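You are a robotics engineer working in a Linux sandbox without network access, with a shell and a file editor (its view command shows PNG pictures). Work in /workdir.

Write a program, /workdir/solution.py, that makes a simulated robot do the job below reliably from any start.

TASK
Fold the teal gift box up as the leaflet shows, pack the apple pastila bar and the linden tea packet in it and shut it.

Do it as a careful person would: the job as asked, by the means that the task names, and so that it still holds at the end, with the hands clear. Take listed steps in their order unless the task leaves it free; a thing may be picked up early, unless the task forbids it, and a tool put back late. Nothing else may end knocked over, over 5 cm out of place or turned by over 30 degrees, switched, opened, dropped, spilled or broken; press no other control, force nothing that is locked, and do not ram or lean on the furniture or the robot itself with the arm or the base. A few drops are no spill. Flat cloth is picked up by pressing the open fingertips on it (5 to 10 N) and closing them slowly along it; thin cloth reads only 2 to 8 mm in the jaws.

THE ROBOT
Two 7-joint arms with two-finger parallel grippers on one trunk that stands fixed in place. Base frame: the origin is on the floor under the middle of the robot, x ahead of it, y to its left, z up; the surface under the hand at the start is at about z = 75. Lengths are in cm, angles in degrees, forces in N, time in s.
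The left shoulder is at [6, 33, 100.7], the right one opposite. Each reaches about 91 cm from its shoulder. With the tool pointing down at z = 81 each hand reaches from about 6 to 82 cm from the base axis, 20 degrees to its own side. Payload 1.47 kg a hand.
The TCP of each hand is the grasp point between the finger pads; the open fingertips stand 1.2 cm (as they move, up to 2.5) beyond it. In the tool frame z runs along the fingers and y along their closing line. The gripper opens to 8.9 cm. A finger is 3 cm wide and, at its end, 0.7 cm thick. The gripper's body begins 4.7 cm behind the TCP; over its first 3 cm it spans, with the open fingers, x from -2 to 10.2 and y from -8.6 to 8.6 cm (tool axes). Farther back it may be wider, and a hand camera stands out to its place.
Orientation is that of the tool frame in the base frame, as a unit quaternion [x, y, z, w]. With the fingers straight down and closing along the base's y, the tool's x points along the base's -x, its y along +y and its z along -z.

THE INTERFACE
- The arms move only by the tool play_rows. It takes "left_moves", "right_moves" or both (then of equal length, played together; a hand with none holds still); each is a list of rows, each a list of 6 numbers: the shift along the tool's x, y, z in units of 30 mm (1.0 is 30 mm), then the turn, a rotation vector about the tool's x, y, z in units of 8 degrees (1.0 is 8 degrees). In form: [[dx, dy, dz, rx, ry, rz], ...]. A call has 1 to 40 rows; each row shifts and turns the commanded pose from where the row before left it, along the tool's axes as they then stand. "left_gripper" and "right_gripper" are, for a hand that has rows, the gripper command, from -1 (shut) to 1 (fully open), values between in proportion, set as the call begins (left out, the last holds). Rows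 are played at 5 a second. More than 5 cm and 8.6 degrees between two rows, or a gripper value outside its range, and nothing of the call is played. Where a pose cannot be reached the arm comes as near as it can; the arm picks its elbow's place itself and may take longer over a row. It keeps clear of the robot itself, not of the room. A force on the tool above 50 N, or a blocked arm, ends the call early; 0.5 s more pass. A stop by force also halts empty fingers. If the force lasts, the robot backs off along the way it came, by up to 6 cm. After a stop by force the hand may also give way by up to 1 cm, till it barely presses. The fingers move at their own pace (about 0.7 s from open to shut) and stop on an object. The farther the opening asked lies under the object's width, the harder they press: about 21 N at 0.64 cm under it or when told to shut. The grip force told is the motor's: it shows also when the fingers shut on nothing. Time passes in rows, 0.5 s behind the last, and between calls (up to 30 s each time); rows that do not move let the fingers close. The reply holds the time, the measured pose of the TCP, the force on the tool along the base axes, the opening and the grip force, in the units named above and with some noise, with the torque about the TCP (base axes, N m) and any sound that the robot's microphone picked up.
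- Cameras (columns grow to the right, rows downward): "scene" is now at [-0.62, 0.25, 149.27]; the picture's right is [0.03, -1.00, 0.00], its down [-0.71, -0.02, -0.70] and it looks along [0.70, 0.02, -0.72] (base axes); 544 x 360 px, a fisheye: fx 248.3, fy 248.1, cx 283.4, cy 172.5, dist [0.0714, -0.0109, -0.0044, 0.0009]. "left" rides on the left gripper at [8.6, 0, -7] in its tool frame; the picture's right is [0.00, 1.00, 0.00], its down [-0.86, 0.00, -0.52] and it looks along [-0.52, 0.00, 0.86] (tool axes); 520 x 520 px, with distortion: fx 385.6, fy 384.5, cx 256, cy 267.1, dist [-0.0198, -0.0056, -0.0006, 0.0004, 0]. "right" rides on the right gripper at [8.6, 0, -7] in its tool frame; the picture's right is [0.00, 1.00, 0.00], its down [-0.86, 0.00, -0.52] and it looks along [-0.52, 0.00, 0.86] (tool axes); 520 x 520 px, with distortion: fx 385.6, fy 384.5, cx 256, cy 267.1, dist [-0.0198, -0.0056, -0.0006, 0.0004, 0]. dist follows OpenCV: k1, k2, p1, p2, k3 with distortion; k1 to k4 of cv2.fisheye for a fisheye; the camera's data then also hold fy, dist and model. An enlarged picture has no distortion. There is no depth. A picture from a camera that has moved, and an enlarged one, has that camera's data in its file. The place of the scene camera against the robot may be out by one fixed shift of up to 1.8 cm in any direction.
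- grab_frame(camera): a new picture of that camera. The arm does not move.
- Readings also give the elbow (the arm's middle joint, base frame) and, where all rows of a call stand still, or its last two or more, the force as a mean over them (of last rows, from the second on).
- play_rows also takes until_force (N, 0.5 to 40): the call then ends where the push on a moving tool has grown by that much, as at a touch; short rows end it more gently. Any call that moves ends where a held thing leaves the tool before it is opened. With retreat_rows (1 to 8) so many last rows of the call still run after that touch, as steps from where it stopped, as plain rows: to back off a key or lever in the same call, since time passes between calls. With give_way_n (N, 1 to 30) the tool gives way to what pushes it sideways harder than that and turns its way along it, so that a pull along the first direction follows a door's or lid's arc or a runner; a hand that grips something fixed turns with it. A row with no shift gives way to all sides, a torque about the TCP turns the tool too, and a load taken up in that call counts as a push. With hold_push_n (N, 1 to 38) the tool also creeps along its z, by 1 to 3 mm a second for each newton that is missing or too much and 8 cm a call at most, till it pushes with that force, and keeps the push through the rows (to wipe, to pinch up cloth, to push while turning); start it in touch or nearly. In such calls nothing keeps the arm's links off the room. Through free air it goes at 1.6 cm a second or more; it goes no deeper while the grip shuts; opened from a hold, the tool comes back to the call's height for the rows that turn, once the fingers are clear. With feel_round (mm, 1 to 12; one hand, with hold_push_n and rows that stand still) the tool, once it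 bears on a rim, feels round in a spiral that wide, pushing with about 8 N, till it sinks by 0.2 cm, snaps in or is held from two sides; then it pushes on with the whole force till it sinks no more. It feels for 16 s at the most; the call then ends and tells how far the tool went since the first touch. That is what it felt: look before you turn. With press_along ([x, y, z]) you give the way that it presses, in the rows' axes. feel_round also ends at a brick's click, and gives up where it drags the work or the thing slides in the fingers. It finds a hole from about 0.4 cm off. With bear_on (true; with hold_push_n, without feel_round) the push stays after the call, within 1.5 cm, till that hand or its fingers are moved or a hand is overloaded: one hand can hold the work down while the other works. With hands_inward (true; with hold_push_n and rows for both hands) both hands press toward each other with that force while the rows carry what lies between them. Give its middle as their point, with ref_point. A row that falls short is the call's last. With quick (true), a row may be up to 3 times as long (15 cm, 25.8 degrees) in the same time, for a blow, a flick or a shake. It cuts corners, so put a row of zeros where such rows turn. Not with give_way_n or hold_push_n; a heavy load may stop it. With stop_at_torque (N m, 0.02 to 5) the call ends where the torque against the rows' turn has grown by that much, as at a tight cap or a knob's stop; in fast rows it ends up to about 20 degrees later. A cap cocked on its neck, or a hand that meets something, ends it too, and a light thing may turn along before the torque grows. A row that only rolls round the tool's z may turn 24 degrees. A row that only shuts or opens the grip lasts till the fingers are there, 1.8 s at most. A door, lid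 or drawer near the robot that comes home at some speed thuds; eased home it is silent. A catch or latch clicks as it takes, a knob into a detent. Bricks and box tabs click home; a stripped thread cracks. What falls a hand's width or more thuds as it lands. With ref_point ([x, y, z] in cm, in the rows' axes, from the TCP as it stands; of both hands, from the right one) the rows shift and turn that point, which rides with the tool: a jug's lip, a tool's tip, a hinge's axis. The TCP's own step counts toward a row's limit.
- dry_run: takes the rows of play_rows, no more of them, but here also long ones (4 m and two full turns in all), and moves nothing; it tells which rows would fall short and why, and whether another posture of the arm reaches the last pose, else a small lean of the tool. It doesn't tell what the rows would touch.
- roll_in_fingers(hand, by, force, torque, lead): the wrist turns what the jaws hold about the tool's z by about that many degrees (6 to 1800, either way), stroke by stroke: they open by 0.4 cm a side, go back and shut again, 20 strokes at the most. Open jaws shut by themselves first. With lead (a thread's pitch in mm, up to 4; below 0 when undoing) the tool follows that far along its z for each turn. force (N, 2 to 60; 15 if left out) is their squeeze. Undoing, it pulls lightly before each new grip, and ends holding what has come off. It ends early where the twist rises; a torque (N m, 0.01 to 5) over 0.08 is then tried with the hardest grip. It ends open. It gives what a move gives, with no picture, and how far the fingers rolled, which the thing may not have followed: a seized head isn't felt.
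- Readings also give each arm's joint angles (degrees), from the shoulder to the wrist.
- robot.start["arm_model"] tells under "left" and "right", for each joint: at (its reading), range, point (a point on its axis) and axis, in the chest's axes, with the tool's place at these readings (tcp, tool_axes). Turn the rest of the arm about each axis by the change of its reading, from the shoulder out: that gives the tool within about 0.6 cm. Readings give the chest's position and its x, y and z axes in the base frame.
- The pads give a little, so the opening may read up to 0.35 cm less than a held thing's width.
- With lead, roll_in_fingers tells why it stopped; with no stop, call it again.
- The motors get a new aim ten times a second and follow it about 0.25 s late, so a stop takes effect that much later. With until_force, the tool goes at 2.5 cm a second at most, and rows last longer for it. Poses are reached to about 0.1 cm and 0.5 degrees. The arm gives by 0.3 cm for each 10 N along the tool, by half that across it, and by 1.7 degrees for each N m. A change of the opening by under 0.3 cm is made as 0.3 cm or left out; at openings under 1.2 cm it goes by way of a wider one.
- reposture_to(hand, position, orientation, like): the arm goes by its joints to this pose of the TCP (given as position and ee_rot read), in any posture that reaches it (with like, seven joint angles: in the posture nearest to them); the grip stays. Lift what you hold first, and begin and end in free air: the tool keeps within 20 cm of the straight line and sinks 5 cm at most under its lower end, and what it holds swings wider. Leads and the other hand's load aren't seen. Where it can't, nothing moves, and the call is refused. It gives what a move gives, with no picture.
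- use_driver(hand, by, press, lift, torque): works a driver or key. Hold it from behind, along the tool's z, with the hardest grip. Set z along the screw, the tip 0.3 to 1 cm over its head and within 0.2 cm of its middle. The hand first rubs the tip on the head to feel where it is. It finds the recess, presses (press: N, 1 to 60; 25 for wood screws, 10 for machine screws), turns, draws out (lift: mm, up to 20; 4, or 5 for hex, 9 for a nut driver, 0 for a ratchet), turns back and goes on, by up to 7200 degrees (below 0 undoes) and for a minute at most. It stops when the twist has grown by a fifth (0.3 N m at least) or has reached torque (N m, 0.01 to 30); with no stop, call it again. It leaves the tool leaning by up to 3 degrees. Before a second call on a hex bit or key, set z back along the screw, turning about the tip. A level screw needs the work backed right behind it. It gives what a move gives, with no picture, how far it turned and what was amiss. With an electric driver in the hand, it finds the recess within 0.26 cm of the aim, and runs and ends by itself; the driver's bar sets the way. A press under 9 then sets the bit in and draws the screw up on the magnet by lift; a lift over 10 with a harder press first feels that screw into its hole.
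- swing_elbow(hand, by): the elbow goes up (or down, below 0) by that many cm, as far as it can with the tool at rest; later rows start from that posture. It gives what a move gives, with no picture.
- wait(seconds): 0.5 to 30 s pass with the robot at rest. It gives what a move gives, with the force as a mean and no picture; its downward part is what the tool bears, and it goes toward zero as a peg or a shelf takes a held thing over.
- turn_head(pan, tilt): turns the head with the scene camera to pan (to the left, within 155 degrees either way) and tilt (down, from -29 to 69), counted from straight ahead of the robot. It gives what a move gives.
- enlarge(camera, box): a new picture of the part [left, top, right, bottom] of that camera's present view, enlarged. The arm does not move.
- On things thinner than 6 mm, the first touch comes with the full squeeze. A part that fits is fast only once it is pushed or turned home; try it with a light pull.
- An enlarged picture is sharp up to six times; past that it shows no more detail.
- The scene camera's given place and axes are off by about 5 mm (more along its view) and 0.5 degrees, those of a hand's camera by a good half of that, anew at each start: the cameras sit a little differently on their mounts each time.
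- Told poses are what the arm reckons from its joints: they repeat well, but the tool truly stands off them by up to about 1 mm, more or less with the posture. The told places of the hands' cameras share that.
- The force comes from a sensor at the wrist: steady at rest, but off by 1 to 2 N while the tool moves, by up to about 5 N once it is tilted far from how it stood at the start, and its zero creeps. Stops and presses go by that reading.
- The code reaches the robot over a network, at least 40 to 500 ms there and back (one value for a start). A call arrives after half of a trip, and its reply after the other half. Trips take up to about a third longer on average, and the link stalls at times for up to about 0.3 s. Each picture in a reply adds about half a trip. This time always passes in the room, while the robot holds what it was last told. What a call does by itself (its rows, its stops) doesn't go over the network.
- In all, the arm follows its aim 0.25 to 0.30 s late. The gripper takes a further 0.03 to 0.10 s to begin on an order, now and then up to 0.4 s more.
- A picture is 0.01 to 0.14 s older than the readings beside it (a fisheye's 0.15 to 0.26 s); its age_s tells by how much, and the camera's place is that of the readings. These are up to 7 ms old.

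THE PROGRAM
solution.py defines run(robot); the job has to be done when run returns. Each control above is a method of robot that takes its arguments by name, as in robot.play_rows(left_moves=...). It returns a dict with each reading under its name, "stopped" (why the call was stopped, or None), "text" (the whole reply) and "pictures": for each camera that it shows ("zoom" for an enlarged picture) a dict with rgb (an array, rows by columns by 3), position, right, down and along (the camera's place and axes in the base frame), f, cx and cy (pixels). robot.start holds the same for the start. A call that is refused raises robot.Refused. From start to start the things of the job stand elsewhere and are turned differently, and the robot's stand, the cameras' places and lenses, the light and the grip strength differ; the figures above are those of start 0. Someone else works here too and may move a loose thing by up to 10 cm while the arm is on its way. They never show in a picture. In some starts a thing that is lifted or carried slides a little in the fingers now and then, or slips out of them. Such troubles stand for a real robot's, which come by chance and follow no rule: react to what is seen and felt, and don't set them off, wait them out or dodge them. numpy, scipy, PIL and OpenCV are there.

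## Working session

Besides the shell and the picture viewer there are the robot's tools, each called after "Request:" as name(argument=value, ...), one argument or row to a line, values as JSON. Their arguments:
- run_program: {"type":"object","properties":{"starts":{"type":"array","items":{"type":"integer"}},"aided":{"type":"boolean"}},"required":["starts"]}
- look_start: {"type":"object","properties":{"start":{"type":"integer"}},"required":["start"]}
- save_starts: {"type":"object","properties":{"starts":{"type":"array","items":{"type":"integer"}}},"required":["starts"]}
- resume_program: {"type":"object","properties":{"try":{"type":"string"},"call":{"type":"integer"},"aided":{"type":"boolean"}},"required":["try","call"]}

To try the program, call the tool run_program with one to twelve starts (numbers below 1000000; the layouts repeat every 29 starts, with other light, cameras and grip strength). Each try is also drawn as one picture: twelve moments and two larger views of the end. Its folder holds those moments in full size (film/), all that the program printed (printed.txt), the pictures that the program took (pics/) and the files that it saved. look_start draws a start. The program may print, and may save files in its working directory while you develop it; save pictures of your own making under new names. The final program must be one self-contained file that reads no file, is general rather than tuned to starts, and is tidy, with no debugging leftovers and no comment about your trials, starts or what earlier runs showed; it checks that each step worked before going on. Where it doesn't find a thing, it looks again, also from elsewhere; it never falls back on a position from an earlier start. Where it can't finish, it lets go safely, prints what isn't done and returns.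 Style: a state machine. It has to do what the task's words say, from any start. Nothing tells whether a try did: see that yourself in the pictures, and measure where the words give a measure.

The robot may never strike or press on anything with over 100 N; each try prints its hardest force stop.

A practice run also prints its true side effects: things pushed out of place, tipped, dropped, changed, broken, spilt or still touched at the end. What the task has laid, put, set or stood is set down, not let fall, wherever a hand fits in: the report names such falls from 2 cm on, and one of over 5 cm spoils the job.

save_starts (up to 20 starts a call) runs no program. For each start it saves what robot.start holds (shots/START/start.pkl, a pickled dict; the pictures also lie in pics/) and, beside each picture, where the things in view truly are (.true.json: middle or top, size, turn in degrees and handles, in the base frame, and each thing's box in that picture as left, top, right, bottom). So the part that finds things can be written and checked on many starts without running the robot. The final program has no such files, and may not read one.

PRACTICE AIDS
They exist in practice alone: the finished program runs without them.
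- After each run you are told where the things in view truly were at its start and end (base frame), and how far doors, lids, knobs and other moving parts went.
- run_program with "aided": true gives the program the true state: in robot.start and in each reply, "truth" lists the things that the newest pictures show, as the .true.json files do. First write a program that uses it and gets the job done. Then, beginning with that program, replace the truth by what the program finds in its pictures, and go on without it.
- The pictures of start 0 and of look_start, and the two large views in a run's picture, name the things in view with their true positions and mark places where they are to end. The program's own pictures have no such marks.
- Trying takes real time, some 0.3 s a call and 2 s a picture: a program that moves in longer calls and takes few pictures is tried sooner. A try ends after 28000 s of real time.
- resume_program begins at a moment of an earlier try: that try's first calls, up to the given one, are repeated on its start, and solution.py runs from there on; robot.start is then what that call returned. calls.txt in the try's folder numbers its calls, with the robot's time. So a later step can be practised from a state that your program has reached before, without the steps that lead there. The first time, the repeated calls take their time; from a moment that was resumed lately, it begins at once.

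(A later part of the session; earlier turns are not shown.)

Request:
run_program(
  starts=[72,73,75,76,77,79,80,81,82,83,84,86],
  aided=false,
)

```text
start 72: the program ran to its end; ended at 800 s after 359 calls; force stops 0; side effects: none; picture: runs/123_start72/film.png
truly, at the start (base frame, cm): teal gift box middle [58.0, 11.0, 75.1], turned -96.0 degrees; apple pastila bar middle [63.8, 38.0, 75.9], turned -162.0 degrees; teal gift box inside top [58.4, 10.9, 75.3], turned -96.0 degrees; linden tea packet middle [59.1, -27.7, 75.9], turned -98.0 degrees; teal gift box left front ear middle [50.7, 22.6, 75.1], turned to -0.0 degrees (shut 90.0, open 0.0); teal gift box front wall middle [49.5, 11.8, 75.1], turned to 0.0 degrees (shut 90.0, open 0.0); teal gift box right front ear middle [48.5, 1.0, 75.1], turned to -0.0 degrees (shut 90.0, open 0.0); teal gift box left outer wall middle [59.2, 22.9, 75.1], turned to -0.0 degrees (shut 90.0, open 0.0); teal gift box left wall top middle [59.5, 26.4, 75.1], turned to 0.0 degrees (shut 90.0, open 0.0); teal gift box right inner wall middle [56.1, -7.8, 75.1], turned to 0.0 degrees (shut 90.0, open 0.0); teal gift box left inner wall middle [59.9, 29.8, 75.1], turned to 0.0 degrees (shut 90.0, open 0.0); teal gift box right wall top middle [56.4, -4.4, 75.1], turned to 0.0 degrees (shut 90.0, open 0.0); teal gift box right outer wall middle [56.8, -1.0, 75.1], turned to -0.0 degrees (shut 90.0, open 0.0); teal gift box left back ear middle [67.4, 20.9, 75.1], turned to 0.0 degrees (shut 90.0, open 0.0); teal gift box back wall middle [66.5, 10.1, 75.1], turned to -0.0 degrees (shut 90.0, open 0.0); teal gift box right back ear middle [65.2, -0.7, 75.1], turned to 0.0 degrees (shut 90.0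, open 0.0)
truly, at the end (base frame, cm): teal gift box middle [51.3, 0.1, 75.1], turned 90.0 degrees; apple pastila bar middle [50.9, 0.1, 78.0], turned -90.0 degrees; teal gift box inside top [50.9, 0.1, 75.3], turned 90.0 degrees; linden tea packet middle [51.0, 0.2, 76.2], turned -180.0 degrees; scrap tray middle [58.5, 74.5, 76.4], turned -90.0 degrees
truly, parts that move: teal gift box left front ear turns from 90 (shut) to 0 (open) degrees: -0 at the start, -36.1 to 155.5 on the way, 89.5 at the end; teal gift box front wall turns from 90 (shut) to 0 (open) degrees: 0 at the start, 0 to 150.5 on the way, 89.2 at the end; teal gift box right front ear turns from 90 (shut) to 0 (open) degrees: -0 at the start, -36.1 to 157.6 on the way, 89.5 at the end; teal gift box left outer wall turns from 90 (shut) to 0 (open) degrees: -0 at the start, -0 to 90.4 on the way, 89.6 at the end; teal gift box left wall top turns from 90 (shut) to 0 (open) degrees: 0 at the start, 0 to 98.8 on the way, 93.1 at the end; teal gift box right inner wall turns from 90 (shut) to 0 (open) degrees: 0 at the start, 0 to 99.9 on the way, 86.3 at the end; teal gift box left inner wall turns from 90 (shut) to 0 (open) degrees: 0 at the start, 0 to 110 on the way, 86.3 at the end; teal gift box right wall top turns from 90 (shut) to 0 (open) degrees: 0 at the start, 0 to 98.3 on the way, 93 at the end
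Trouble in packing the tea and the bar: the right hand does not hold the linden tea packet.
The box is folded, packed and shut.

start 73: the program ran to its end; ended at 920 s after 408 calls; force stops 0; side effects: none; picture: runs/123_start73/film.png
truly, at the start (base frame, cm): teal gift box middle [59.2, 17.2, 75.1], turned -115.0 degrees; apple pastila bar middle [60.2, 45.5, 75.9], turned -80.0 degrees; teal gift box inside top [59.5, 17.1, 75.3], turned -115.0 degrees; linden tea packet middle [60.5, -21.2, 75.9], turned -54.0 degrees; teal gift box right inner wall middle [51.1, 0.2, 75.1], turned to 0.0 degrees (shut 90.0, open 0.0); teal gift box right wall top middle [52.6, 3.2, 75.1], turned to 0.0 degrees (shut 90.0, open 0.0); teal gift box right front ear middle [46.9, 11.0, 75.1], turned to -0.0 degrees (shut 90.0, open 0.0); teal gift box left front ear middle [56.2, 30.7, 75.1], turned to -0.0 degrees (shut 90.0, open 0.0); teal gift box right outer wall middle [54.0, 6.4, 75.1], turned to -0.0 degrees (shut 90.0, open 0.0); teal gift box front wall middle [51.5, 20.9, 75.1], turned to 0.0 degrees (shut 90.0, open 0.0); teal gift box right back ear middle [62.1, 3.8, 75.1], turned to 0.0 degrees (shut 90.0, open 0.0); teal gift box left outer wall middle [64.3, 28.1, 75.1], turned to -0.0 degrees (shut 90.0, open 0.0); teal gift box left wall top middle [65.8, 31.2, 75.1], turned to 0.0 degrees (shut 90.0, open 0.0); teal gift box left inner wall middle [67.3, 34.3, 75.1], turned to 0.0 degrees (shut 90.0, open 0.0)
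truly, at the end (base frame, cm): teal gift box middle [52.1, -0.1, 75.1], turned 90.0 degrees; apple pastila bar middle [52.1, 0.0, 78.0], turned 91.0 degrees; teal gift box inside top [51.7, -0.1, 75.3], turned 90.0 degrees; linden tea packet middle [51.9, 0.0, 76.2], turned 1.0 degrees
truly, parts that move: teal gift box right inner wall turns from 90 (shut) to 0 (open) degrees: 0 at the start, 0 to 109.5 on the way, 86.2 at the end; teal gift box right wall top turns from 90 (shut) to 0 (open) degrees: 0 at the start, 0 to 98.3 on the way, 93.1 at the end; teal gift box right front ear turns from 90 (shut) to 0 (open) degrees: -0 at the start, -32.9 to 155 on the way, 89.5 at the end; teal gift box left front ear turns from 90 (shut) to 0 (open) degrees: -0 at the start, -32.9 to 158.9 on the way, 89.5 at the end; teal gift box right outer wall turns from 90 (shut) to 0 (open) degrees: -0 at the start, -0 to 90.5 on the way, 89.6 at the end; teal gift box front wall turns from 90 (shut) to 0 (open) degrees: 0 at the start, 0 to 149.8 on the way, 89.2 at the end; teal gift box right back ear turns from 90 (shut) to 0 (open) degrees: 0 at the start, -13.6 to 153.7 on the way, 89.5 at the end; teal gift box left outer wall turns from 90 (shut) to 0 (open) degrees: -0 at the start, -0 to 90.4 on the way, 89.6 at the end
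Trouble in making room round the box: there is no free place for the apple pastila bar.
Trouble in raising the front wall: the edge of the front wall was not felt.
The box is folded, packed and shut.

start 75: the program ran to its end; ended at 810 s after 340 calls; force stops 0; side effects: none; picture: runs/123_start75/film.png
truly, at the start (base frame, cm): teal gift box middle [52.0, -4.1, 75.1], turned 12.0 degrees; apple pastila bar middle [50.9, 31.6, 75.9], turned -148.0 degrees; teal gift box inside top [52.0, -3.7, 75.3], turned 12.0 degrees; linden tea packet middle [53.2, -26.8, 75.9], turned 124.0 degrees; teal gift box lid middle [48.6, 12.5, 75.1], turned to -0.0 degrees (shut 90.0, open 0.0); teal gift box left lid wing middle [38.8, 10.5, 75.1], turned to 0.0 degrees (shut 90.0, open 0.0); teal gift box tuck flap middle [47.0, 20.4, 75.1], turned to -0.0 degrees (shut 90.0, open 0.0); teal gift box back wall middle [50.3, 4.3, 75.1], turned to -0.0 degrees (shut 90.0, open 0.0); teal gift box left back ear middle [39.7, 2.0, 75.1], turned to 0.0 degrees (shut 90.0, open 0.0); teal gift box right lid wing middle [58.5, 14.5, 75.1], turned to 0.0 degrees (shut 90.0, open 0.0); teal gift box left front ear middle [43.1, -14.5, 75.1], turned to -0.0 degrees (shut 90.0, open 0.0); teal gift box right back ear middle [61.0, 6.3, 75.1], turned to 0.0 degrees (shut 90.0, open 0.0); teal gift box left outer wall middle [40.3, -6.5, 75.1], turned to -0.0 degrees (shut 90.0, open 0.0); teal gift box front wall middle [53.7, -12.4, 75.1], turned to 0.0 degrees (shut 90.0, open 0.0); teal gift box left wall top middle [36.9, -7.2, 75.1], turned to 0.0 degrees (shut 90.0, open 0.0); teal gift box left inner wall middle [33.5, -7.9, 75.1], turned to 0.0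 degrees (shut 90.0, open 0.0)
truly, at the end (base frame, cm): teal gift box middle [52.8, -0.4, 75.1], turned 87.0 degrees; apple pastila bar middle [52.7, -0.3, 78.0], turned -93.0 degrees; teal gift box inside top [52.4, -0.4, 75.3], turned 87.0 degrees; linden tea packet middle [52.4, -0.3, 76.2], turned 178.0 degrees; scrap tray middle [48.5, 69.5, 76.4], turned -90.0 degrees
truly, parts that move: teal gift box lid turns from 90 (shut) to 0 (open) degrees: -0 at the start, -63 to 91.3 on the way, 91.3 at the end; teal gift box left lid wing turns from 90 (shut) to 0 (open) degrees: 0 at the start, 0 to 172 on the way, 103.3 at the end; teal gift box tuck flap turns from 90 (shut) to 0 (open) degrees: -0 at the start, -0.3 to 115.2 on the way, 88.2 at the end; teal gift box back wall turns from 90 (shut) to 0 (open) degrees: -0 at the start, -0.2 to 144.7 on the way, 91.2 at the end; teal gift box left back ear turns from 90 (shut) to 0 (open) degrees: 0 at the start, -23.1 to 153.7 on the way, 89.5 at the end; teal gift box right lid wing turns from 90 (shut) to 0 (open) degrees: 0 at the start, 0 to 172 on the way, 103.3 at the end; teal gift box left front ear turns from 90 (shut) to 0 (open) degrees: -0 at the start, -33.3 to 158.8 on the way, 89.5 at the end; teal gift box right back ear turns from 90 (shut) to 0 (open) degrees: 0 at the start, -23.1 to 159.8 on the way, 89.5 at the end
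The box is folded, packed and shut.

start 76: the program ran to its end; ended at 678 s after 341 calls; force stops 0; side effects: none; picture: runs/123_start76/film.png
truly, at the start (base frame, cm): teal gift box middle [59.5, -3.9, 75.1], turned -111.0 degrees; apple pastila bar middle [66.9, 33.7, 75.9], turned -128.0 degrees; teal gift box inside top [59.9, -4.0, 75.3], turned -111.0 degrees; linden tea packet middle [63.4, -32.1, 75.9], turned 4.0 degrees; teal gift box right inner wall middle [52.7, -21.5, 75.1], turned to 0.0 degrees (shut 90.0, open 0.0); teal gift box right wall top middle [54.0, -18.4, 75.1], turned to 0.0 degrees (shut 90.0, open 0.0); teal gift box right front ear middle [47.8, -11.0, 75.1], turned to -0.0 degrees (shut 90.0, open 0.0); teal gift box right outer wall middle [55.2, -15.1, 75.1], turned to -0.0 degrees (shut 90.0, open 0.0); teal gift box left front ear middle [55.6, 9.3, 75.1], turned to -0.0 degrees (shut 90.0, open 0.0); teal gift box right back ear middle [63.5, -17.1, 75.1], turned to 0.0 degrees (shut 90.0, open 0.0); teal gift box front wall middle [51.6, -0.8, 75.1], turned to 0.0 degrees (shut 90.0, open 0.0); teal gift box left wall top middle [65.1, 10.5, 75.1], turned to 0.0 degrees (shut 90.0, open 0.0); teal gift box left inner wall middle [66.3, 13.7, 75.1], turned to 0.0 degrees (shut 90.0, open 0.0); teal gift box left outer wall middle [63.9, 7.3, 75.1], turned to -0.0 degrees (shut 90.0, open 0.0); teal gift box right lid wing middle [71.8, -19.4, 75.1], turned to 0.0 degrees (shut 90.0, open 0.0); teal gift box back wall middle [67.5, -7.0, 75.1], turned to -0.0 degrees (shut 90.0, open 0.0)
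truly, at the end (base frame, cm): teal gift box middle [55.4, 0.0, 75.1], turned 89.0 degrees; apple pastila bar middle [55.1, -0.1, 78.0], turned -91.0 degrees; teal gift box inside top [55.0, 0.0, 75.3], turned 89.0 degrees; linden tea packet middle [55.2, 0.1, 76.2], turned 0.0 degrees; scrap tray middle [63.5, 69.5, 76.4], turned -90.0 degrees
truly, parts that move: teal gift box right inner wall turns from 90 (shut) to 0 (open) degrees: 0 at the start, 0 to 109 on the way, 86.2 at the end; teal gift box right wall top turns from 90 (shut) to 0 (open) degrees: 0 at the start, 0 to 98.8 on the way, 93.1 at the end; teal gift box right front ear turns from 90 (shut) to 0 (open) degrees: -0 at the start, -34.8 to 152.6 on the way, 89.5 at the end; teal gift box right outer wall turns from 90 (shut) to 0 (open) degrees: -0 at the start, -0 to 90.4 on the way, 89.6 at the end; teal gift box left front ear turns from 90 (shut) to 0 (open) degrees: -0 at the start, -34.8 to 153.6 on the way, 89.5 at the end; teal gift box right back ear turns from 90 (shut) to 0 (open) degrees: 0 at the start, -7.8 to 156.9 on the way, 89.5 at the end; teal gift box front wall turns from 90 (shut) to 0 (open) degrees: 0 at the start, 0 to 150.2 on the way, 89.2 at the end; teal gift box left wall top turns from 90 (shut) to 0 (open) degrees: 0 at the start, 0 to 98.9 on the way, 93.1 at the end
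The box is folded, packed and shut.

start 77: the program ran to its end; ended at 722 s after 335 calls; force stops 0; side effects: none; picture: runs/123_start77/film.png
truly, at the start (base frame, cm): teal gift box middle [66.4, -5.1, 75.1], turned 122.0 degrees; apple pastila bar middle [65.7, 26.4, 75.9], turned 37.0 degrees; teal gift box inside top [66.1, -5.4, 75.3], turned 122.0 degrees; linden tea packet middle [67.0, -33.4, 75.9], turned 69.0 degrees; teal gift box right inner wall middle [56.3, 10.8, 75.1], turned to 0.0 degrees (shut 90.0, open 0.0); teal gift box tuck flap middle [45.4, -18.5, 75.1], turned to -0.0 degrees (shut 90.0, open 0.0); teal gift box right wall top middle [58.1, 7.9, 75.1], turned to 0.0 degrees (shut 90.0, open 0.0); teal gift box lid middle [52.1, -14.2, 75.1], turned to -0.0 degrees (shut 90.0, open 0.0); teal gift box right back ear middle [53.5, -0.5, 75.1], turned to 0.0 degrees (shut 90.0, open 0.0); teal gift box right outer wall middle [60.0, 5.0, 75.1], turned to -0.0 degrees (shut 90.0, open 0.0); teal gift box right lid wing middle [46.7, -5.8, 75.1], turned to 0.0 degrees (shut 90.0, open 0.0); teal gift box left lid wing middle [57.5, -22.7, 75.1], turned to 0.0 degrees (shut 90.0, open 0.0); teal gift box back wall middle [59.2, -9.7, 75.1], turned to -0.0 degrees (shut 90.0, open 0.0); teal gift box right front ear middle [67.7, 8.5, 75.1], turned to -0.0 degrees (shut 90.0, open 0.0); teal gift box left back ear middle [65.2, -18.8, 75.1], turned to 0.0 degrees (shut 90.0, open 0.0); teal gift box left outer wall middle [72.9, -15.3, 75.1], turned to -0.0 degrees (shut 90.0, open 0.0)
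truly, at the end (base frame, cm): teal gift box middle [56.6, 0.5, 75.1], turned 89.0 degrees; apple pastila bar middle [56.4, 0.6, 78.0], turned 89.0 degrees; teal gift box inside top [56.2, 0.5, 75.3], turned 89.0 degrees; linden tea packet middle [56.3, 0.5, 76.2], turned -1.0 degrees; scrap tray middle [63.5, 64.5, 76.4], turned -90.0 degrees
truly, parts that move: teal gift box right inner wall turns from 90 (shut) to 0 (open) degrees: 0 at the start, 0 to 108.3 on the way, 86.2 at the end; teal gift box tuck flap turns from 90 (shut) to 0 (open) degrees: -0 at the start, -0.5 to 115.2 on the way, 88.2 at the end; teal gift box right wall top turns from 90 (shut) to 0 (open) degrees: 0 at the start, 0 to 99.2 on the way, 93.1 at the end; teal gift box lid turns from 90 (shut) to 0 (open) degrees: -0 at the start, -54.7 to 91.3 on the way, 91.3 at the end; teal gift box right back ear turns from 90 (shut) to 0 (open) degrees: 0 at the start, -10.5 to 154 on the way, 89.5 at the end; teal gift box right outer wall turns from 90 (shut) to 0 (open) degrees: -0 at the start, -2.1 to 90.4 on the way, 89.6 at the end; teal gift box right lid wing turns from 90 (shut) to 0 (open) degrees: 0 at the start, -0.6 to 172 on the way, 103.3 at the end; teal gift box left lid wing turns from 90 (shut) to 0 (open) degrees: 0 at the start, -0.1 to 172 on the way, 103.3 at the end
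The box is folded, packed and shut.

start 79: the program ran to its end; ended at 697 s after 345 calls; force stops 0; side effects: none; picture: runs/123_start79/film.png
truly, at the start (base frame, cm): teal gift box middle [43.7, -16.2, 75.1], turned -113.0 degrees; apple pastila bar middle [50.6, 25.5, 75.9], turned 107.0 degrees; teal gift box inside top [44.1, -16.3, 75.3], turned -113.0 degrees; linden tea packet middle [47.5, -40.9, 75.9], turned -151.0 degrees; teal gift box right back ear middle [47.2, -29.5, 75.1], turned to 0.0 degrees (shut 90.0, open 0.0); teal gift box right wall top middle [37.6, -30.4, 75.1], turned to 0.0 degrees (shut 90.0, open 0.0); teal gift box right outer wall middle [39.0, -27.2, 75.1], turned to -0.0 degrees (shut 90.0, open 0.0); teal gift box right inner wall middle [36.3, -33.5, 75.1], turned to 0.0 degrees (shut 90.0, open 0.0); teal gift box right lid wing middle [55.4, -32.1, 75.1], turned to 0.0 degrees (shut 90.0, open 0.0); teal gift box right front ear middle [31.7, -22.8, 75.1], turned to -0.0 degrees (shut 90.0, open 0.0); teal gift box back wall middle [51.6, -19.5, 75.1], turned to -0.0 degrees (shut 90.0, open 0.0); teal gift box left front ear middle [40.3, -2.9, 75.1], turned to -0.0 degrees (shut 90.0, open 0.0); teal gift box lid middle [59.3, -22.9, 75.1], turned to -0.0 degrees (shut 90.0, open 0.0); teal gift box left wall top middle [49.9, -1.9, 75.1], turned to 0.0 degrees (shut 90.0, open 0.0); teal gift box left inner wall middle [51.2, 1.2, 75.1], turned to 0.0 degrees (shut 90.0, open 0.0); teal gift box left outer wall middle [48.5, -5.1, 75.1], turned to -0.0 degrees (shut 90.0, open 0.0)
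truly, at the end (base frame, cm): teal gift box middle [53.0, 0.6, 75.1], turned 88.0 degrees; apple pastila bar middle [53.0, 0.6, 78.0], turned -92.0 degrees; teal gift box inside top [52.6, 0.6, 75.3], turned 88.0 degrees; linden tea packet middle [52.6, 0.5, 76.2], turned 178.0 degrees; scrap tray middle [48.5, 59.5, 76.4], turned -90.0 degrees
truly, parts that move: teal gift box right back ear turns from 90 (shut) to 0 (open) degrees: 0 at the start, -19.7 to 149.9 on the way, 89.5 at the end; teal gift box right wall top turns from 90 (shut) to 0 (open) degrees: 0 at the start, 0 to 98 on the way, 93.1 at the end; teal gift box right outer wall turns from 90 (shut) to 0 (open) degrees: -0 at the start, -0 to 90.4 on the way, 89.6 at the end; teal gift box right inner wall turns from 90 (shut) to 0 (open) degrees: 0 at the start, 0 to 108.4 on the way, 86.2 at the end; teal gift box right lid wing turns from 90 (shut) to 0 (open) degrees: 0 at the start, -0.6 to 172 on the way, 103.3 at the end; teal gift box right front ear turns from 90 (shut) to 0 (open) degrees: -0 at the start, -34.4 to 158.3 on the way, 89.5 at the end; teal gift box back wall turns from 90 (shut) to 0 (open) degrees: -0 at the start, -0.2 to 143.5 on the way, 91.2 at the end; teal gift box left front ear turns from 90 (shut) to 0 (open) degrees: -0 at the start, -34.4 to 156.4 on the way, 89.5 at the end
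The box is folded, packed and shut.

start 80: the program ran to its end; ended at 838 s after 373 calls; force stops 0; side effects: none; picture: runs/123_start80/film.png
truly, at the start (base frame, cm): teal gift box middle [48.8, 3.6, 75.1], turned -112.0 degrees; apple pastila bar middle [49.1, 42.3, 75.9], turned -70.0 degrees; teal gift box inside top [49.2, 3.5, 75.3], turned -112.0 degrees; linden tea packet middle [50.4, -26.0, 75.9], turned -84.0 degrees; teal gift box right wall top middle [43.0, -10.7, 75.1], turned to 0.0 degrees (shut 90.0, open 0.0); teal gift box right inner wall middle [41.7, -13.9, 75.1], turned to 0.0 degrees (shut 90.0, open 0.0); teal gift box right outer wall middle [44.3, -7.5, 75.1], turned to -0.0 degrees (shut 90.0, open 0.0); teal gift box right back ear middle [52.5, -9.6, 75.1], turned to 0.0 degrees (shut 90.0, open 0.0); teal gift box right front ear middle [36.9, -3.3, 75.1], turned to -0.0 degrees (shut 90.0, open 0.0); teal gift box left front ear middle [45.1, 16.8, 75.1], turned to -0.0 degrees (shut 90.0, open 0.0); teal gift box right lid wing middle [60.7, -12.1, 75.1], turned to 0.0 degrees (shut 90.0, open 0.0); teal gift box back wall middle [56.7, 0.4, 75.1], turned to -0.0 degrees (shut 90.0, open 0.0); teal gift box front wall middle [40.9, 6.8, 75.1], turned to 0.0 degrees (shut 90.0, open 0.0); teal gift box left wall top middle [54.6, 17.9, 75.1], turned to 0.0 degrees (shut 90.0, open 0.0); teal gift box left outer wall middle [53.3, 14.7, 75.1], turned to -0.0 degrees (shut 90.0, open 0.0); teal gift box left inner wall middle [55.9, 21.1, 75.1], turned to 0.0 degrees (shut 90.0, open 0.0)
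truly, at the end (base frame, cm): teal gift box middle [51.6, 0.0, 75.1], turned 87.0 degrees; apple pastila bar middle [51.6, 0.1, 78.0], turned 87.0 degrees; teal gift box inside top [51.2, 0.1, 75.3], turned 87.0 degrees; linden tea packet middle [51.4, 0.1, 76.2], turned -3.0 degrees; scrap tray middle [48.5, 74.5, 76.4], turned -90.0 degrees
truly, parts that move: teal gift box right wall top turns from 90 (shut) to 0 (open) degrees: 0 at the start, 0 to 99 on the way, 93.1 at the end; teal gift box right inner wall turns from 90 (shut) to 0 (open) degrees: 0 at the start, 0 to 109.3 on the way, 86.3 at the end; teal gift box right outer wall turns from 90 (shut) to 0 (open) degrees: -0 at the start, -0 to 90.4 on the way, 89.6 at the end; teal gift box right back ear turns from 90 (shut) to 0 (open) degrees: 0 at the start, -19.2 to 154.7 on the way, 89.5 at the end; teal gift box right front ear turns from 90 (shut) to 0 (open) degrees: -0 at the start, -33.7 to 156.2 on the way, 89.5 at the end; teal gift box left front ear turns from 90 (shut) to 0 (open) degrees: -0 at the start, -33.7 to 155.7 on the way, 89.5 at the end; teal gift box right lid wing turns from 90 (shut) to 0 (open) degrees: 0 at the start, 0 to 172 on the way, 103.3 at the end; teal gift box back wall turns from 90 (shut) to 0 (open) degrees: -0 at the start, -0.1 to 143.4 on the way, 91.2 at the end
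Trouble in making room round the box: the load slipped out of the fingers.
Trouble in making room round the box: the right hand does not hold the linden tea packet.
The box is folded, packed and shut.

start 81: the program ran to its end; ended at 704 s after 345 calls; force stops 0; side effects: none; picture: runs/123_start81/film.png
truly, at the start (base frame, cm): teal gift box middle [52.3, 1.0, 75.1], turned -97.0 degrees; apple pastila bar middle [55.5, 40.1, 75.9], turned -44.0 degrees; teal gift box inside top [52.7, 1.0, 75.3], turned -97.0 degrees; linden tea packet middle [56.5, -27.3, 75.9], turned 150.0 degrees; teal gift box right front ear middle [42.6, -8.7, 75.1], turned to -0.0 degrees (shut 90.0, open 0.0); teal gift box right outer wall middle [50.8, -10.9, 75.1], turned to -0.0 degrees (shut 90.0, open 0.0); teal gift box right wall top middle [50.3, -14.3, 75.1], turned to 0.0 degrees (shut 90.0, open 0.0); teal gift box right inner wall middle [49.9, -17.7, 75.1], turned to 0.0 degrees (shut 90.0, open 0.0); teal gift box front wall middle [43.8, 2.1, 75.1], turned to 0.0 degrees (shut 90.0, open 0.0); teal gift box right back ear middle [59.2, -10.8, 75.1], turned to 0.0 degrees (shut 90.0, open 0.0); teal gift box left front ear middle [45.3, 12.9, 75.1], turned to -0.0 degrees (shut 90.0, open 0.0); teal gift box back wall middle [60.8, -0.1, 75.1], turned to -0.0 degrees (shut 90.0, open 0.0); teal gift box left wall top middle [54.2, 16.4, 75.1], turned to 0.0 degrees (shut 90.0, open 0.0); teal gift box left outer wall middle [53.8, 12.9, 75.1], turned to -0.0 degrees (shut 90.0, open 0.0); teal gift box left inner wall middle [54.7, 19.8, 75.1], turned to 0.0 degrees (shut 90.0, open 0.0); teal gift box right lid wing middle [67.8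, -11.1, 75.1], turned to 0.0 degrees (shut 90.0, open 0.0)
truly, at the end (base frame, cm): teal gift box middle [51.6, 0.2, 75.1], turned 88.0 degrees; apple pastila bar middle [51.5, 0.3, 78.0], turned 87.0 degrees; teal gift box inside top [51.2, 0.2, 75.3], turned 88.0 degrees; linden tea packet middle [50.6, 0.3, 76.2], turned 178.0 degrees; scrap tray middle [53.5, 74.5, 76.4], turned -90.0 degrees
truly, parts that move: teal gift box right front ear turns from 90 (shut) to 0 (open) degrees: -0 at the start, -35.7 to 155.9 on the way, 89.5 at the end; teal gift box right outer wall turns from 90 (shut) to 0 (open) degrees: -0 at the start, -0 to 90.4 on the way, 89.6 at the end; teal gift box right wall top turns from 90 (shut) to 0 (open) degrees: 0 at the start, 0 to 98.6 on the way, 93.1 at the end; teal gift box right inner wall turns from 90 (shut) to 0 (open) degrees: 0 at the start, 0 to 109.8 on the way, 86.3 at the end; teal gift box front wall turns from 90 (shut) to 0 (open) degrees: 0 at the start, 0 to 150.4 on the way, 89.2 at the end; teal gift box right back ear turns from 90 (shut) to 0 (open) degrees: 0 at the start, -15 to 153.5 on the way, 89.5 at the end; teal gift box left front ear turns from 90 (shut) to 0 (open) degrees: -0 at the start, -35.7 to 156.1 on the way, 89.5 at the end; teal gift box back wall turns from 90 (shut) to 0 (open) degrees: -0 at the start, -0.2 to 142.1 on the way, 91.2 at the end
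The box is folded, packed and shut.

start 82: the program ran to its end; ended at 875 s after 348 calls; force stops 0; side effects: none; picture: runs/123_start82/film.png
truly, at the start (base frame, cm): teal gift box middle [58.4, 3.8, 75.1], turned -105.0 degrees; apple pastila bar middle [60.2, 31.3, 75.9], turned 162.0 degrees; teal gift box inside top [58.8, 3.7, 75.3], turned -105.0 degrees; linden tea packet middle [61.9, -28.8, 75.9], turned -40.0 degrees; teal gift box left front ear middle [53.1, 16.4, 75.1], turned to -0.0 degrees (shut 90.0, open 0.0); teal gift box front wall middle [50.2, 6.0, 75.1], turned to 0.0 degrees (shut 90.0, open 0.0); teal gift box left outer wall middle [61.5, 15.4, 75.1], turned to -0.0 degrees (shut 90.0, open 0.0); teal gift box left wall top middle [62.4, 18.7, 75.1], turned to 0.0 degrees (shut 90.0, open 0.0); teal gift box left inner wall middle [63.3, 22.1, 75.1], turned to 0.0 degrees (shut 90.0, open 0.0); teal gift box right front ear middle [47.5, -4.6, 75.1], turned to -0.0 degrees (shut 90.0, open 0.0); teal gift box left back ear middle [69.3, 12.1, 75.1], turned to 0.0 degrees (shut 90.0, open 0.0); teal gift box right outer wall middle [55.3, -7.8, 75.1], turned to -0.0 degrees (shut 90.0, open 0.0); teal gift box back wall middle [66.7, 1.6, 75.1], turned to -0.0 degrees (shut 90.0, open 0.0); teal gift box right wall top middle [54.5, -11.2, 75.1], turned to 0.0 degrees (shut 90.0, open 0.0)
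truly, at the end (base frame, cm): teal gift box middle [51.0, 0.0, 75.1], turned 87.0 degrees; apple pastila bar middle [50.5, 0.1, 78.0], turned -93.0 degrees; teal gift box inside top [50.6, 0.1, 75.3], turned 87.0 degrees; linden tea packet middle [50.0, 0.1, 76.2], turned -3.0 degrees; scrap tray middle [58.5, 69.5, 76.4], turned -90.0 degrees
truly, parts that move: teal gift box left front ear turns from 90 (shut) to 0 (open) degrees: -0 at the start, -27.8 to 157.6 on the way, 89.5 at the end; teal gift box front wall turns from 90 (shut) to 0 (open) degrees: 0 at the start, 0 to 148.5 on the way, 89.2 at the end; teal gift box left outer wall turns from 90 (shut) to 0 (open) degrees: -0 at the start, -0 to 90.4 on the way, 89.6 at the end; teal gift box left wall top turns from 90 (shut) to 0 (open) degrees: 0 at the start, 0 to 99.1 on the way, 93.2 at the end; teal gift box left inner wall turns from 90 (shut) to 0 (open) degrees: 0 at the start, 0 to 108.7 on the way, 86.2 at the end; teal gift box right front ear turns from 90 (shut) to 0 (open) degrees: -0 at the start, -27.8 to 155.2 on the way, 89.5 at the end; teal gift box left back ear turns from 90 (shut) to 0 (open) degrees: 0 at the start, -10.3 to 153.3 on the way, 89.5 at the end; teal gift box right outer wall turns from 90 (shut) to 0 (open) degrees: -0 at the start, -0 to 90.4 on the way, 89.6 at the end
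Trouble in packing the tea and the bar: the left hand does not hold the apple pastila bar.
The box is folded, packed and shut.

start 83: the program ran to its end; ended at 760 s after 357 calls; force stops 0; side effects: none; picture: runs/123_start83/film.png
truly, at the start (base frame, cm): teal gift box middle [63.1, -16.8, 75.1], turned -6.0 degrees; apple pastila bar middle [60.9, 22.5, 75.9], turned 92.0 degrees; teal gift box inside top [63.2, -16.5, 75.3], turned -6.0 degrees; linden tea packet middle [63.8, -40.4, 75.9], turned -109.0 degrees; teal gift box left lid wing middle [55.1, 1.1, 75.1], turned to 0.0 degrees (shut 90.0, open 0.0); teal gift box left inner wall middle [44.3, -14.7, 75.1], turned to 0.0 degrees (shut 90.0, open 0.0); teal gift box left wall top middle [47.7, -15.1, 75.1], turned to 0.0 degrees (shut 90.0, open 0.0); teal gift box left front ear middle [51.4, -24.0, 75.1], turned to -0.0 degrees (shut 90.0, open 0.0); teal gift box left outer wall middle [51.2, -15.5, 75.1], turned to -0.0 degrees (shut 90.0, open 0.0); teal gift box left back ear middle [53.3, -7.3, 75.1], turned to 0.0 degrees (shut 90.0, open 0.0); teal gift box tuck flap middle [66.0, 8.0, 75.1], turned to -0.0 degrees (shut 90.0, open 0.0); teal gift box lid middle [65.0, 0.0, 75.1], turned to -0.0 degrees (shut 90.0, open 0.0); teal gift box front wall middle [62.2, -25.3, 75.1], turned to 0.0 degrees (shut 90.0, open 0.0); teal gift box back wall middle [64.1, -8.3, 75.1], turned to -0.0 degrees (shut 90.0, open 0.0); teal gift box right lid wing middle [75.0, -1.1, 75.1], turned to 0.0 degrees (shut 90.0, open 0.0)
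truly, at the end (base frame, cm): teal gift box middle [50.7, -0.3, 75.1], turned 89.0 degrees; apple pastila bar middle [50.6, -0.2, 78.0], turned -90.0 degrees; teal gift box inside top [50.3, -0.3, 75.3], turned 89.0 degrees; linden tea packet middle [50.6, -0.1, 76.2], turned 180.0 degrees; scrap tray middle [58.5, 59.5, 76.4], turned -90.0 degrees
truly, parts that move: teal gift box left lid wing turns from 90 (shut) to 0 (open) degrees: 0 at the start, 0 to 172 on the way, 103.3 at the end; teal gift box left inner wall turns from 90 (shut) to 0 (open) degrees: 0 at the start, 0 to 107.7 on the way, 86.2 at the end; teal gift box left wall top turns from 90 (shut) to 0 (open) degrees: 0 at the start, 0 to 98.3 on the way, 93.1 at the end; teal gift box left front ear turns from 90 (shut) to 0 (open) degrees: -0 at the start, -30 to 154.8 on the way, 89.5 at the end; teal gift box left outer wall turns from 90 (shut) to 0 (open) degrees: -0 at the start, -0.2 to 90.4 on the way, 89.6 at the end; teal gift box left back ear turns from 90 (shut) to 0 (open) degrees: 0 at the start, -17 to 155 on the way, 89.5 at the end; teal gift box tuck flap turns from 90 (shut) to 0 (open) degrees: -0 at the start, -0.1 to 115.2 on the way, 88.1 at the end; teal gift box lid turns from 90 (shut) to 0 (open) degrees: -0 at the start, -58.3 to 91.5 on the way, 91.5 at the end
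Trouble in packing the tea and the bar: the right hand does not hold the linden tea packet.
Trouble in packing the tea and the bar: the load slipped out of the fingers.
The box is folded, packed and shut.

start 84: the program ran to its end; ended at 737 s after 344 calls; force stops 0; side effects: none; picture: runs/123_start84/film.png
truly, at the start (base frame, cm): teal gift box middle [48.4, -5.1, 75.1], turned -108.0 degrees; apple pastila bar middle [58.6, 26.3, 75.9], turned -166.0 degrees; teal gift box inside top [48.8, -5.2, 75.3], turned -108.0 degrees; linden tea packet middle [54.9, -33.8, 75.9], turned 45.0 degrees; teal gift box right wall top middle [43.7, -19.9, 75.1], turned to 0.0 degrees (shut 90.0, open 0.0); teal gift box right outer wall middle [44.8, -16.6, 75.1], turned to -0.0 degrees (shut 90.0, open 0.0); teal gift box right inner wall middle [42.7, -23.2, 75.1], turned to 0.0 degrees (shut 90.0, open 0.0); teal gift box right front ear middle [37.1, -13.0, 75.1], turned to -0.0 degrees (shut 90.0, open 0.0); teal gift box right back ear middle [53.1, -18.0, 75.1], turned to 0.0 degrees (shut 90.0, open 0.0); teal gift box left front ear middle [43.6, 7.8, 75.1], turned to -0.0 degrees (shut 90.0, open 0.0); teal gift box front wall middle [40.3, -2.6, 75.1], turned to 0.0 degrees (shut 90.0, open 0.0); teal gift box left inner wall middle [54.1, 12.9, 75.1], turned to 0.0 degrees (shut 90.0, open 0.0); teal gift box left wall top middle [53.1, 9.6, 75.1], turned to 0.0 degrees (shut 90.0, open 0.0); teal gift box back wall middle [56.6, -7.7, 75.1], turned to -0.0 degrees (shut 90.0, open 0.0); teal gift box left outer wall middle [52.0, 6.3, 75.1], turned to -0.0 degrees (shut 90.0, open 0.0); teal gift box right lid wing middle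 [61.6, -19.8, 75.1], turned to 0.0 degrees (shut 90.0, open 0.0)
truly, at the end (base frame, cm): teal gift box middle [52.4, 0.4, 75.1], turned 90.0 degrees; apple pastila bar middle [52.4, 0.5, 78.0], turned -89.0 degrees; teal gift box inside top [52.0, 0.4, 75.3], turned 90.0 degrees; linden tea packet middle [52.1, 0.5, 76.2], turned 1.0 degrees; scrap tray middle [53.5, 64.5, 76.4], turned -90.0 degrees
truly, parts that move: teal gift box right wall top turns from 90 (shut) to 0 (open) degrees: 0 at the start, 0 to 98.2 on the way, 93.1 at the end; teal gift box right outer wall turns from 90 (shut) to 0 (open) degrees: -0 at the start, -0 to 90.4 on the way, 89.6 at the end; teal gift box right inner wall turns from 90 (shut) to 0 (open) degrees: 0 at the start, 0 to 108.7 on the way, 86.3 at the end; teal gift box right front ear turns from 90 (shut) to 0 (open) degrees: -0 at the start, -33.2 to 156.9 on the way, 89.5 at the end; teal gift box right back ear turns from 90 (shut) to 0 (open) degrees: 0 at the start, -27.9 to 152.1 on the way, 89.5 at the end; teal gift box left front ear turns from 90 (shut) to 0 (open) degrees: -0 at the start, -33.2 to 161 on the way, 89.5 at the end; teal gift box front wall turns from 90 (shut) to 0 (open) degrees: 0 at the start, 0 to 149.8 on the way, 89.3 at the end; teal gift box left inner wall turns from 90 (shut) to 0 (open) degrees: 0 at the start, 0 to 108.3 on the way, 86.2 at the end
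The box is folded, packed and shut.

start 86: the program ran to its end; ended at 694 s after 332 calls; force stops 0; side effects: none; picture: runs/123_start86/film.png
truly, at the start (base frame, cm): teal gift box middle [58.9, -0.2, 75.1], turned -104.0 degrees; apple pastila bar middle [67.5, 35.2, 75.9], turned -166.0 degrees; teal gift box inside top [59.3, -0.3, 75.3], turned -104.0 degrees; linden tea packet middle [63.0, -25.9, 75.9], turned -98.0 degrees; teal gift box right front ear middle [48.1, -8.7, 75.1], turned to -0.0 degrees (shut 90.0, open 0.0); teal gift box right wall top middle [55.1, -15.2, 75.1], turned to 0.0 degrees (shut 90.0, open 0.0); teal gift box right inner wall middle [54.3, -18.6, 75.1], turned to 0.0 degrees (shut 90.0, open 0.0); teal gift box right outer wall middle [56.0, -11.9, 75.1], turned to -0.0 degrees (shut 90.0, open 0.0); teal gift box front wall middle [50.7, 1.9, 75.1], turned to 0.0 degrees (shut 90.0, open 0.0); teal gift box right back ear middle [64.4, -12.8, 75.1], turned to 0.0 degrees (shut 90.0, open 0.0); teal gift box back wall middle [67.2, -2.3, 75.1], turned to -0.0 degrees (shut 90.0, open 0.0); teal gift box right lid wing middle [72.9, -14.1, 75.1], turned to 0.0 degrees (shut 90.0, open 0.0); teal gift box left front ear middle [53.4, 12.4, 75.1], turned to -0.0 degrees (shut 90.0, open 0.0); teal gift box left outer wall middle [61.9, 11.4, 75.1], turned to -0.0 degrees (shut 90.0, open 0.0); teal gift box lid middle [75.4, -4.4, 75.1], turned to -0.0 degrees (shut 90.0, open 0.0); teal gift box left back ear middle [69.7, 8.3, 75.1], turned to 0.0 degrees (shut 90.0, open 0.0)
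truly, at the end (base frame, cm): teal gift box middle [56.4, -0.1, 75.1], turned 91.0 degrees; apple pastila bar middle [56.2, 0.0, 78.0], turned -89.0 degrees; teal gift box inside top [56.0, -0.1, 75.3], turned 91.0 degrees; linden tea packet middle [56.2, -0.2, 76.2], turned -179.0 degrees
truly, parts that move: teal gift box right front ear turns from 90 (shut) to 0 (open) degrees: -0 at the start, -34.5 to 155.5 on the way, 89.5 at the end; teal gift box right wall top turns from 90 (shut) to 0 (open) degrees: 0 at the start, 0 to 99 on the way, 93.1 at the end; teal gift box right inner wall turns from 90 (shut) to 0 (open) degrees: 0 at the start, 0 to 109.4 on the way, 86.2 at the end; teal gift box right outer wall turns from 90 (shut) to 0 (open) degrees: -0 at the start, -0 to 90.4 on the way, 89.6 at the end; teal gift box front wall turns from 90 (shut) to 0 (open) degrees: 0 at the start, 0 to 150.1 on the way, 89.2 at the end; teal gift box right back ear turns from 90 (shut) to 0 (open) degrees: 0 at the start, -12 to 154.8 on the way, 89.5 at the end; teal gift box back wall turns from 90 (shut) to 0 (open) degrees: -0 at the start, -0.2 to 140.7 on the way, 91.2 at the end; teal gift box right lid wing turns from 90 (shut) to 0 (open) degrees: 0 at the start, -0.5 to 172 on the way, 103.2 at the end
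The box is folded, packed and shut.
```

```bash
cd /workdir && cmp solution.py dev/solution_122.py && echo same && ls -d runs/123_* && python3 - <<'E'
import glob
from PIL import Image, ImageDraw
ds=sorted(glob.glob('runs/123_start*'))
W,H=480,400
m=Image.new('RGB',(W*4,H*3))
for i,d in enumerate(ds):
    z=sorted(glob.glob(d+'/pics/*zoom*.png'))
    im=Image.open(z[-1]).convert('RGB'); im.thumbnail((W,H))
    ImageDraw.Draw(im).text((4,4),d.split('/')[-1]+' '+z[-1].split('/')[-1],fill=(255,0,0))
    m.paste(im,((i%4)*W,(i//4)*H))
m.save('pics/m123_final.png')
E
for d in runs/123_start*; do echo "== $d"; tail -n 25 $d/printed.txt; done
```

```text
same
runs/123_start72
runs/123_start73
runs/123_start75
runs/123_start76
runs/123_start77
runs/123_start79
runs/123_start80
runs/123_start81
runs/123_start82
runs/123_start83
runs/123_start84
runs/123_start86
== runs/123_start72
Trouble in packing the tea and the bar: the right hand does not hold the linden tea packet.
The box is folded, packed and shut.
== runs/123_start73
Trouble in making room round the box: there is no free place for the apple pastila bar.
Trouble in raising the front wall: the edge of the front wall was not felt.
The box is folded, packed and shut.
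== runs/123_start75
The box is folded, packed and shut.
== runs/123_start76
The box is folded, packed and shut.
== runs/123_start77
The box is folded, packed and shut.
== runs/123_start79
The box is folded, packed and shut.
== runs/123_start80
Trouble in making room round the box: the load slipped out of the fingers.
Trouble in making room round the box: the right hand does not hold the linden tea packet.
The box is folded, packed and shut.
== runs/123_start81
The box is folded, packed and shut.
== runs/123_start82
Trouble in packing the tea and the bar: the left hand does not hold the apple pastila bar.
The box is folded, packed and shut.
== runs/123_start83
Trouble in packing the tea and the bar: the right hand does not hold the linden tea packet.
Trouble in packing the tea and the bar: the load slipped out of the fingers.
The box is folded, packed and shut.
== runs/123_start84
The box is folded, packed and shut.
== runs/123_start86
The box is folded, packed and shut.
```

View /workdir/pics/m123_final.png

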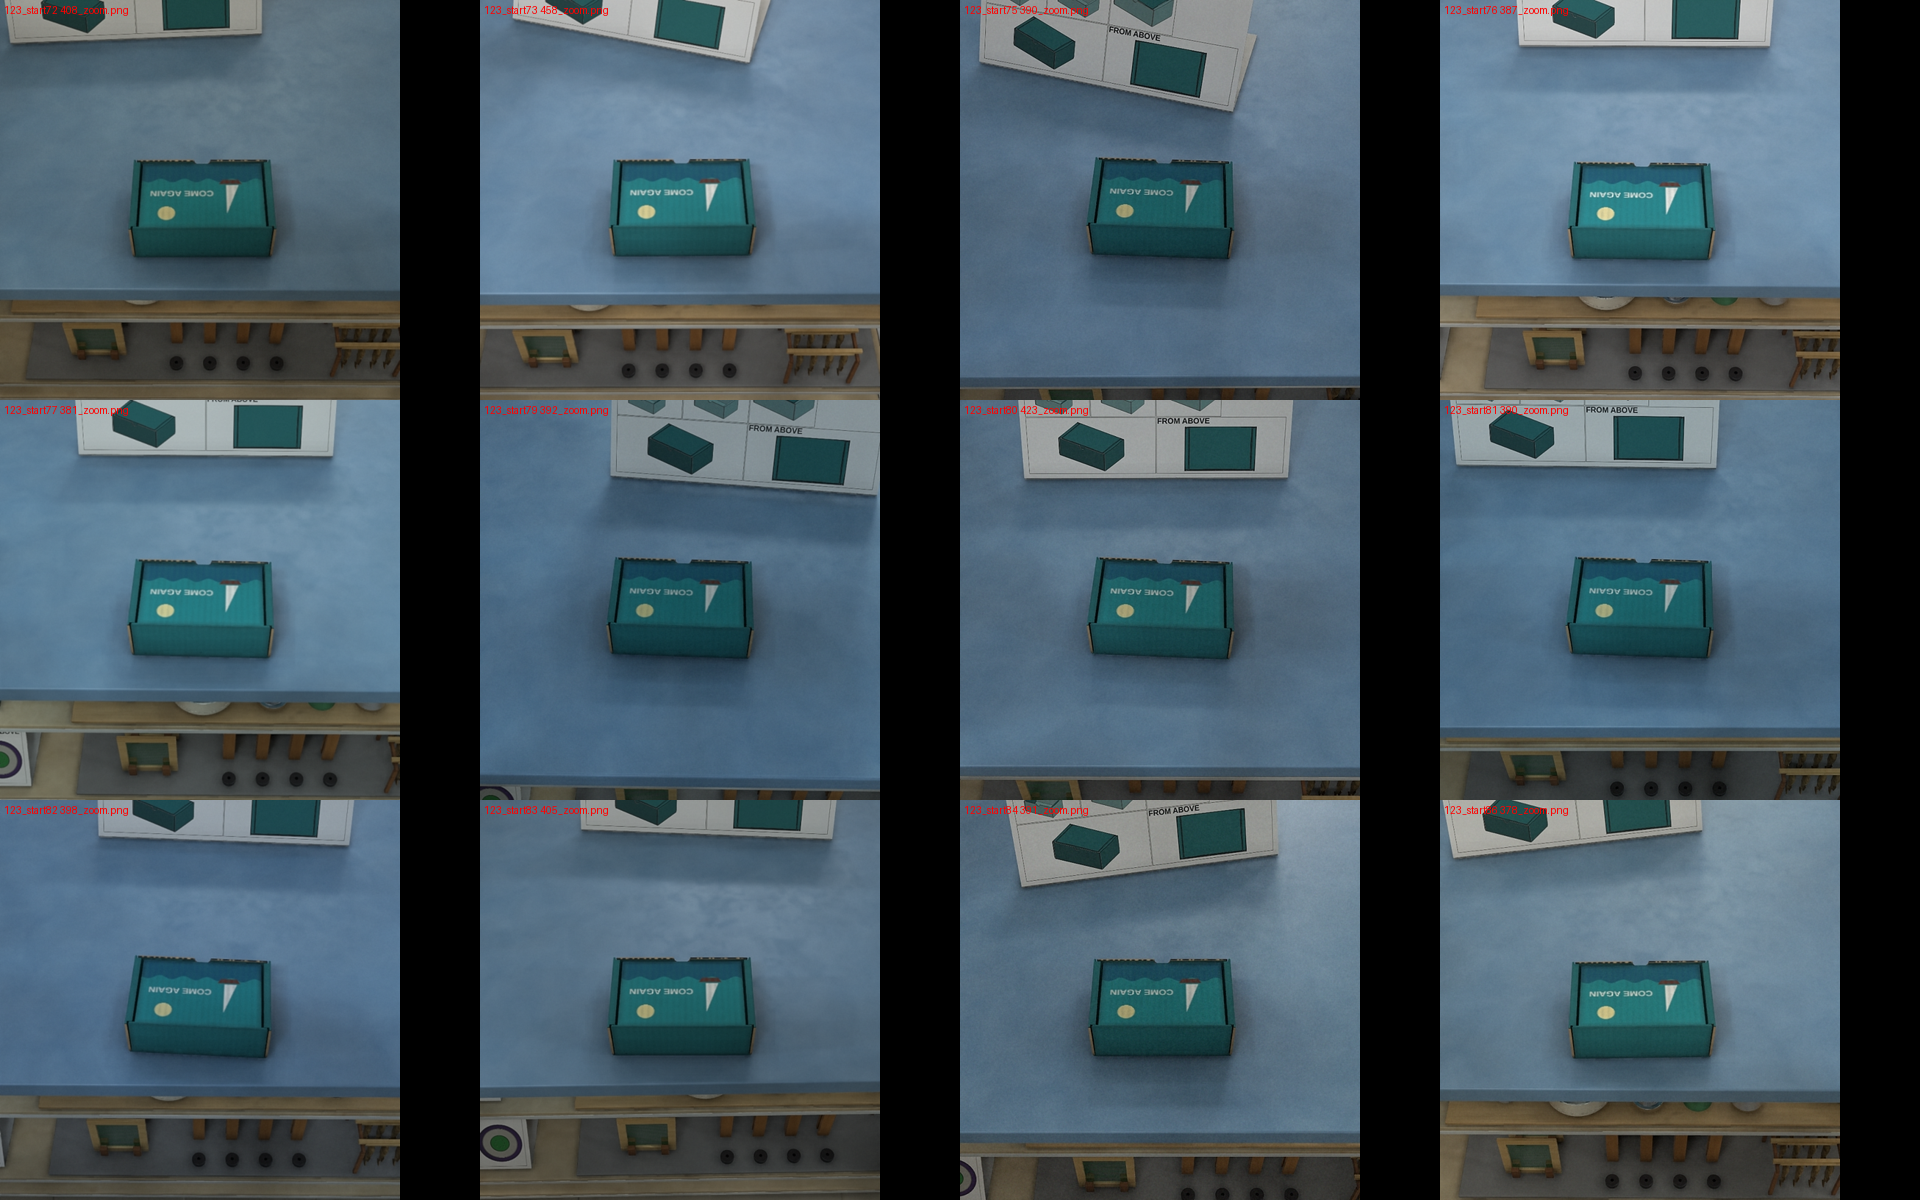

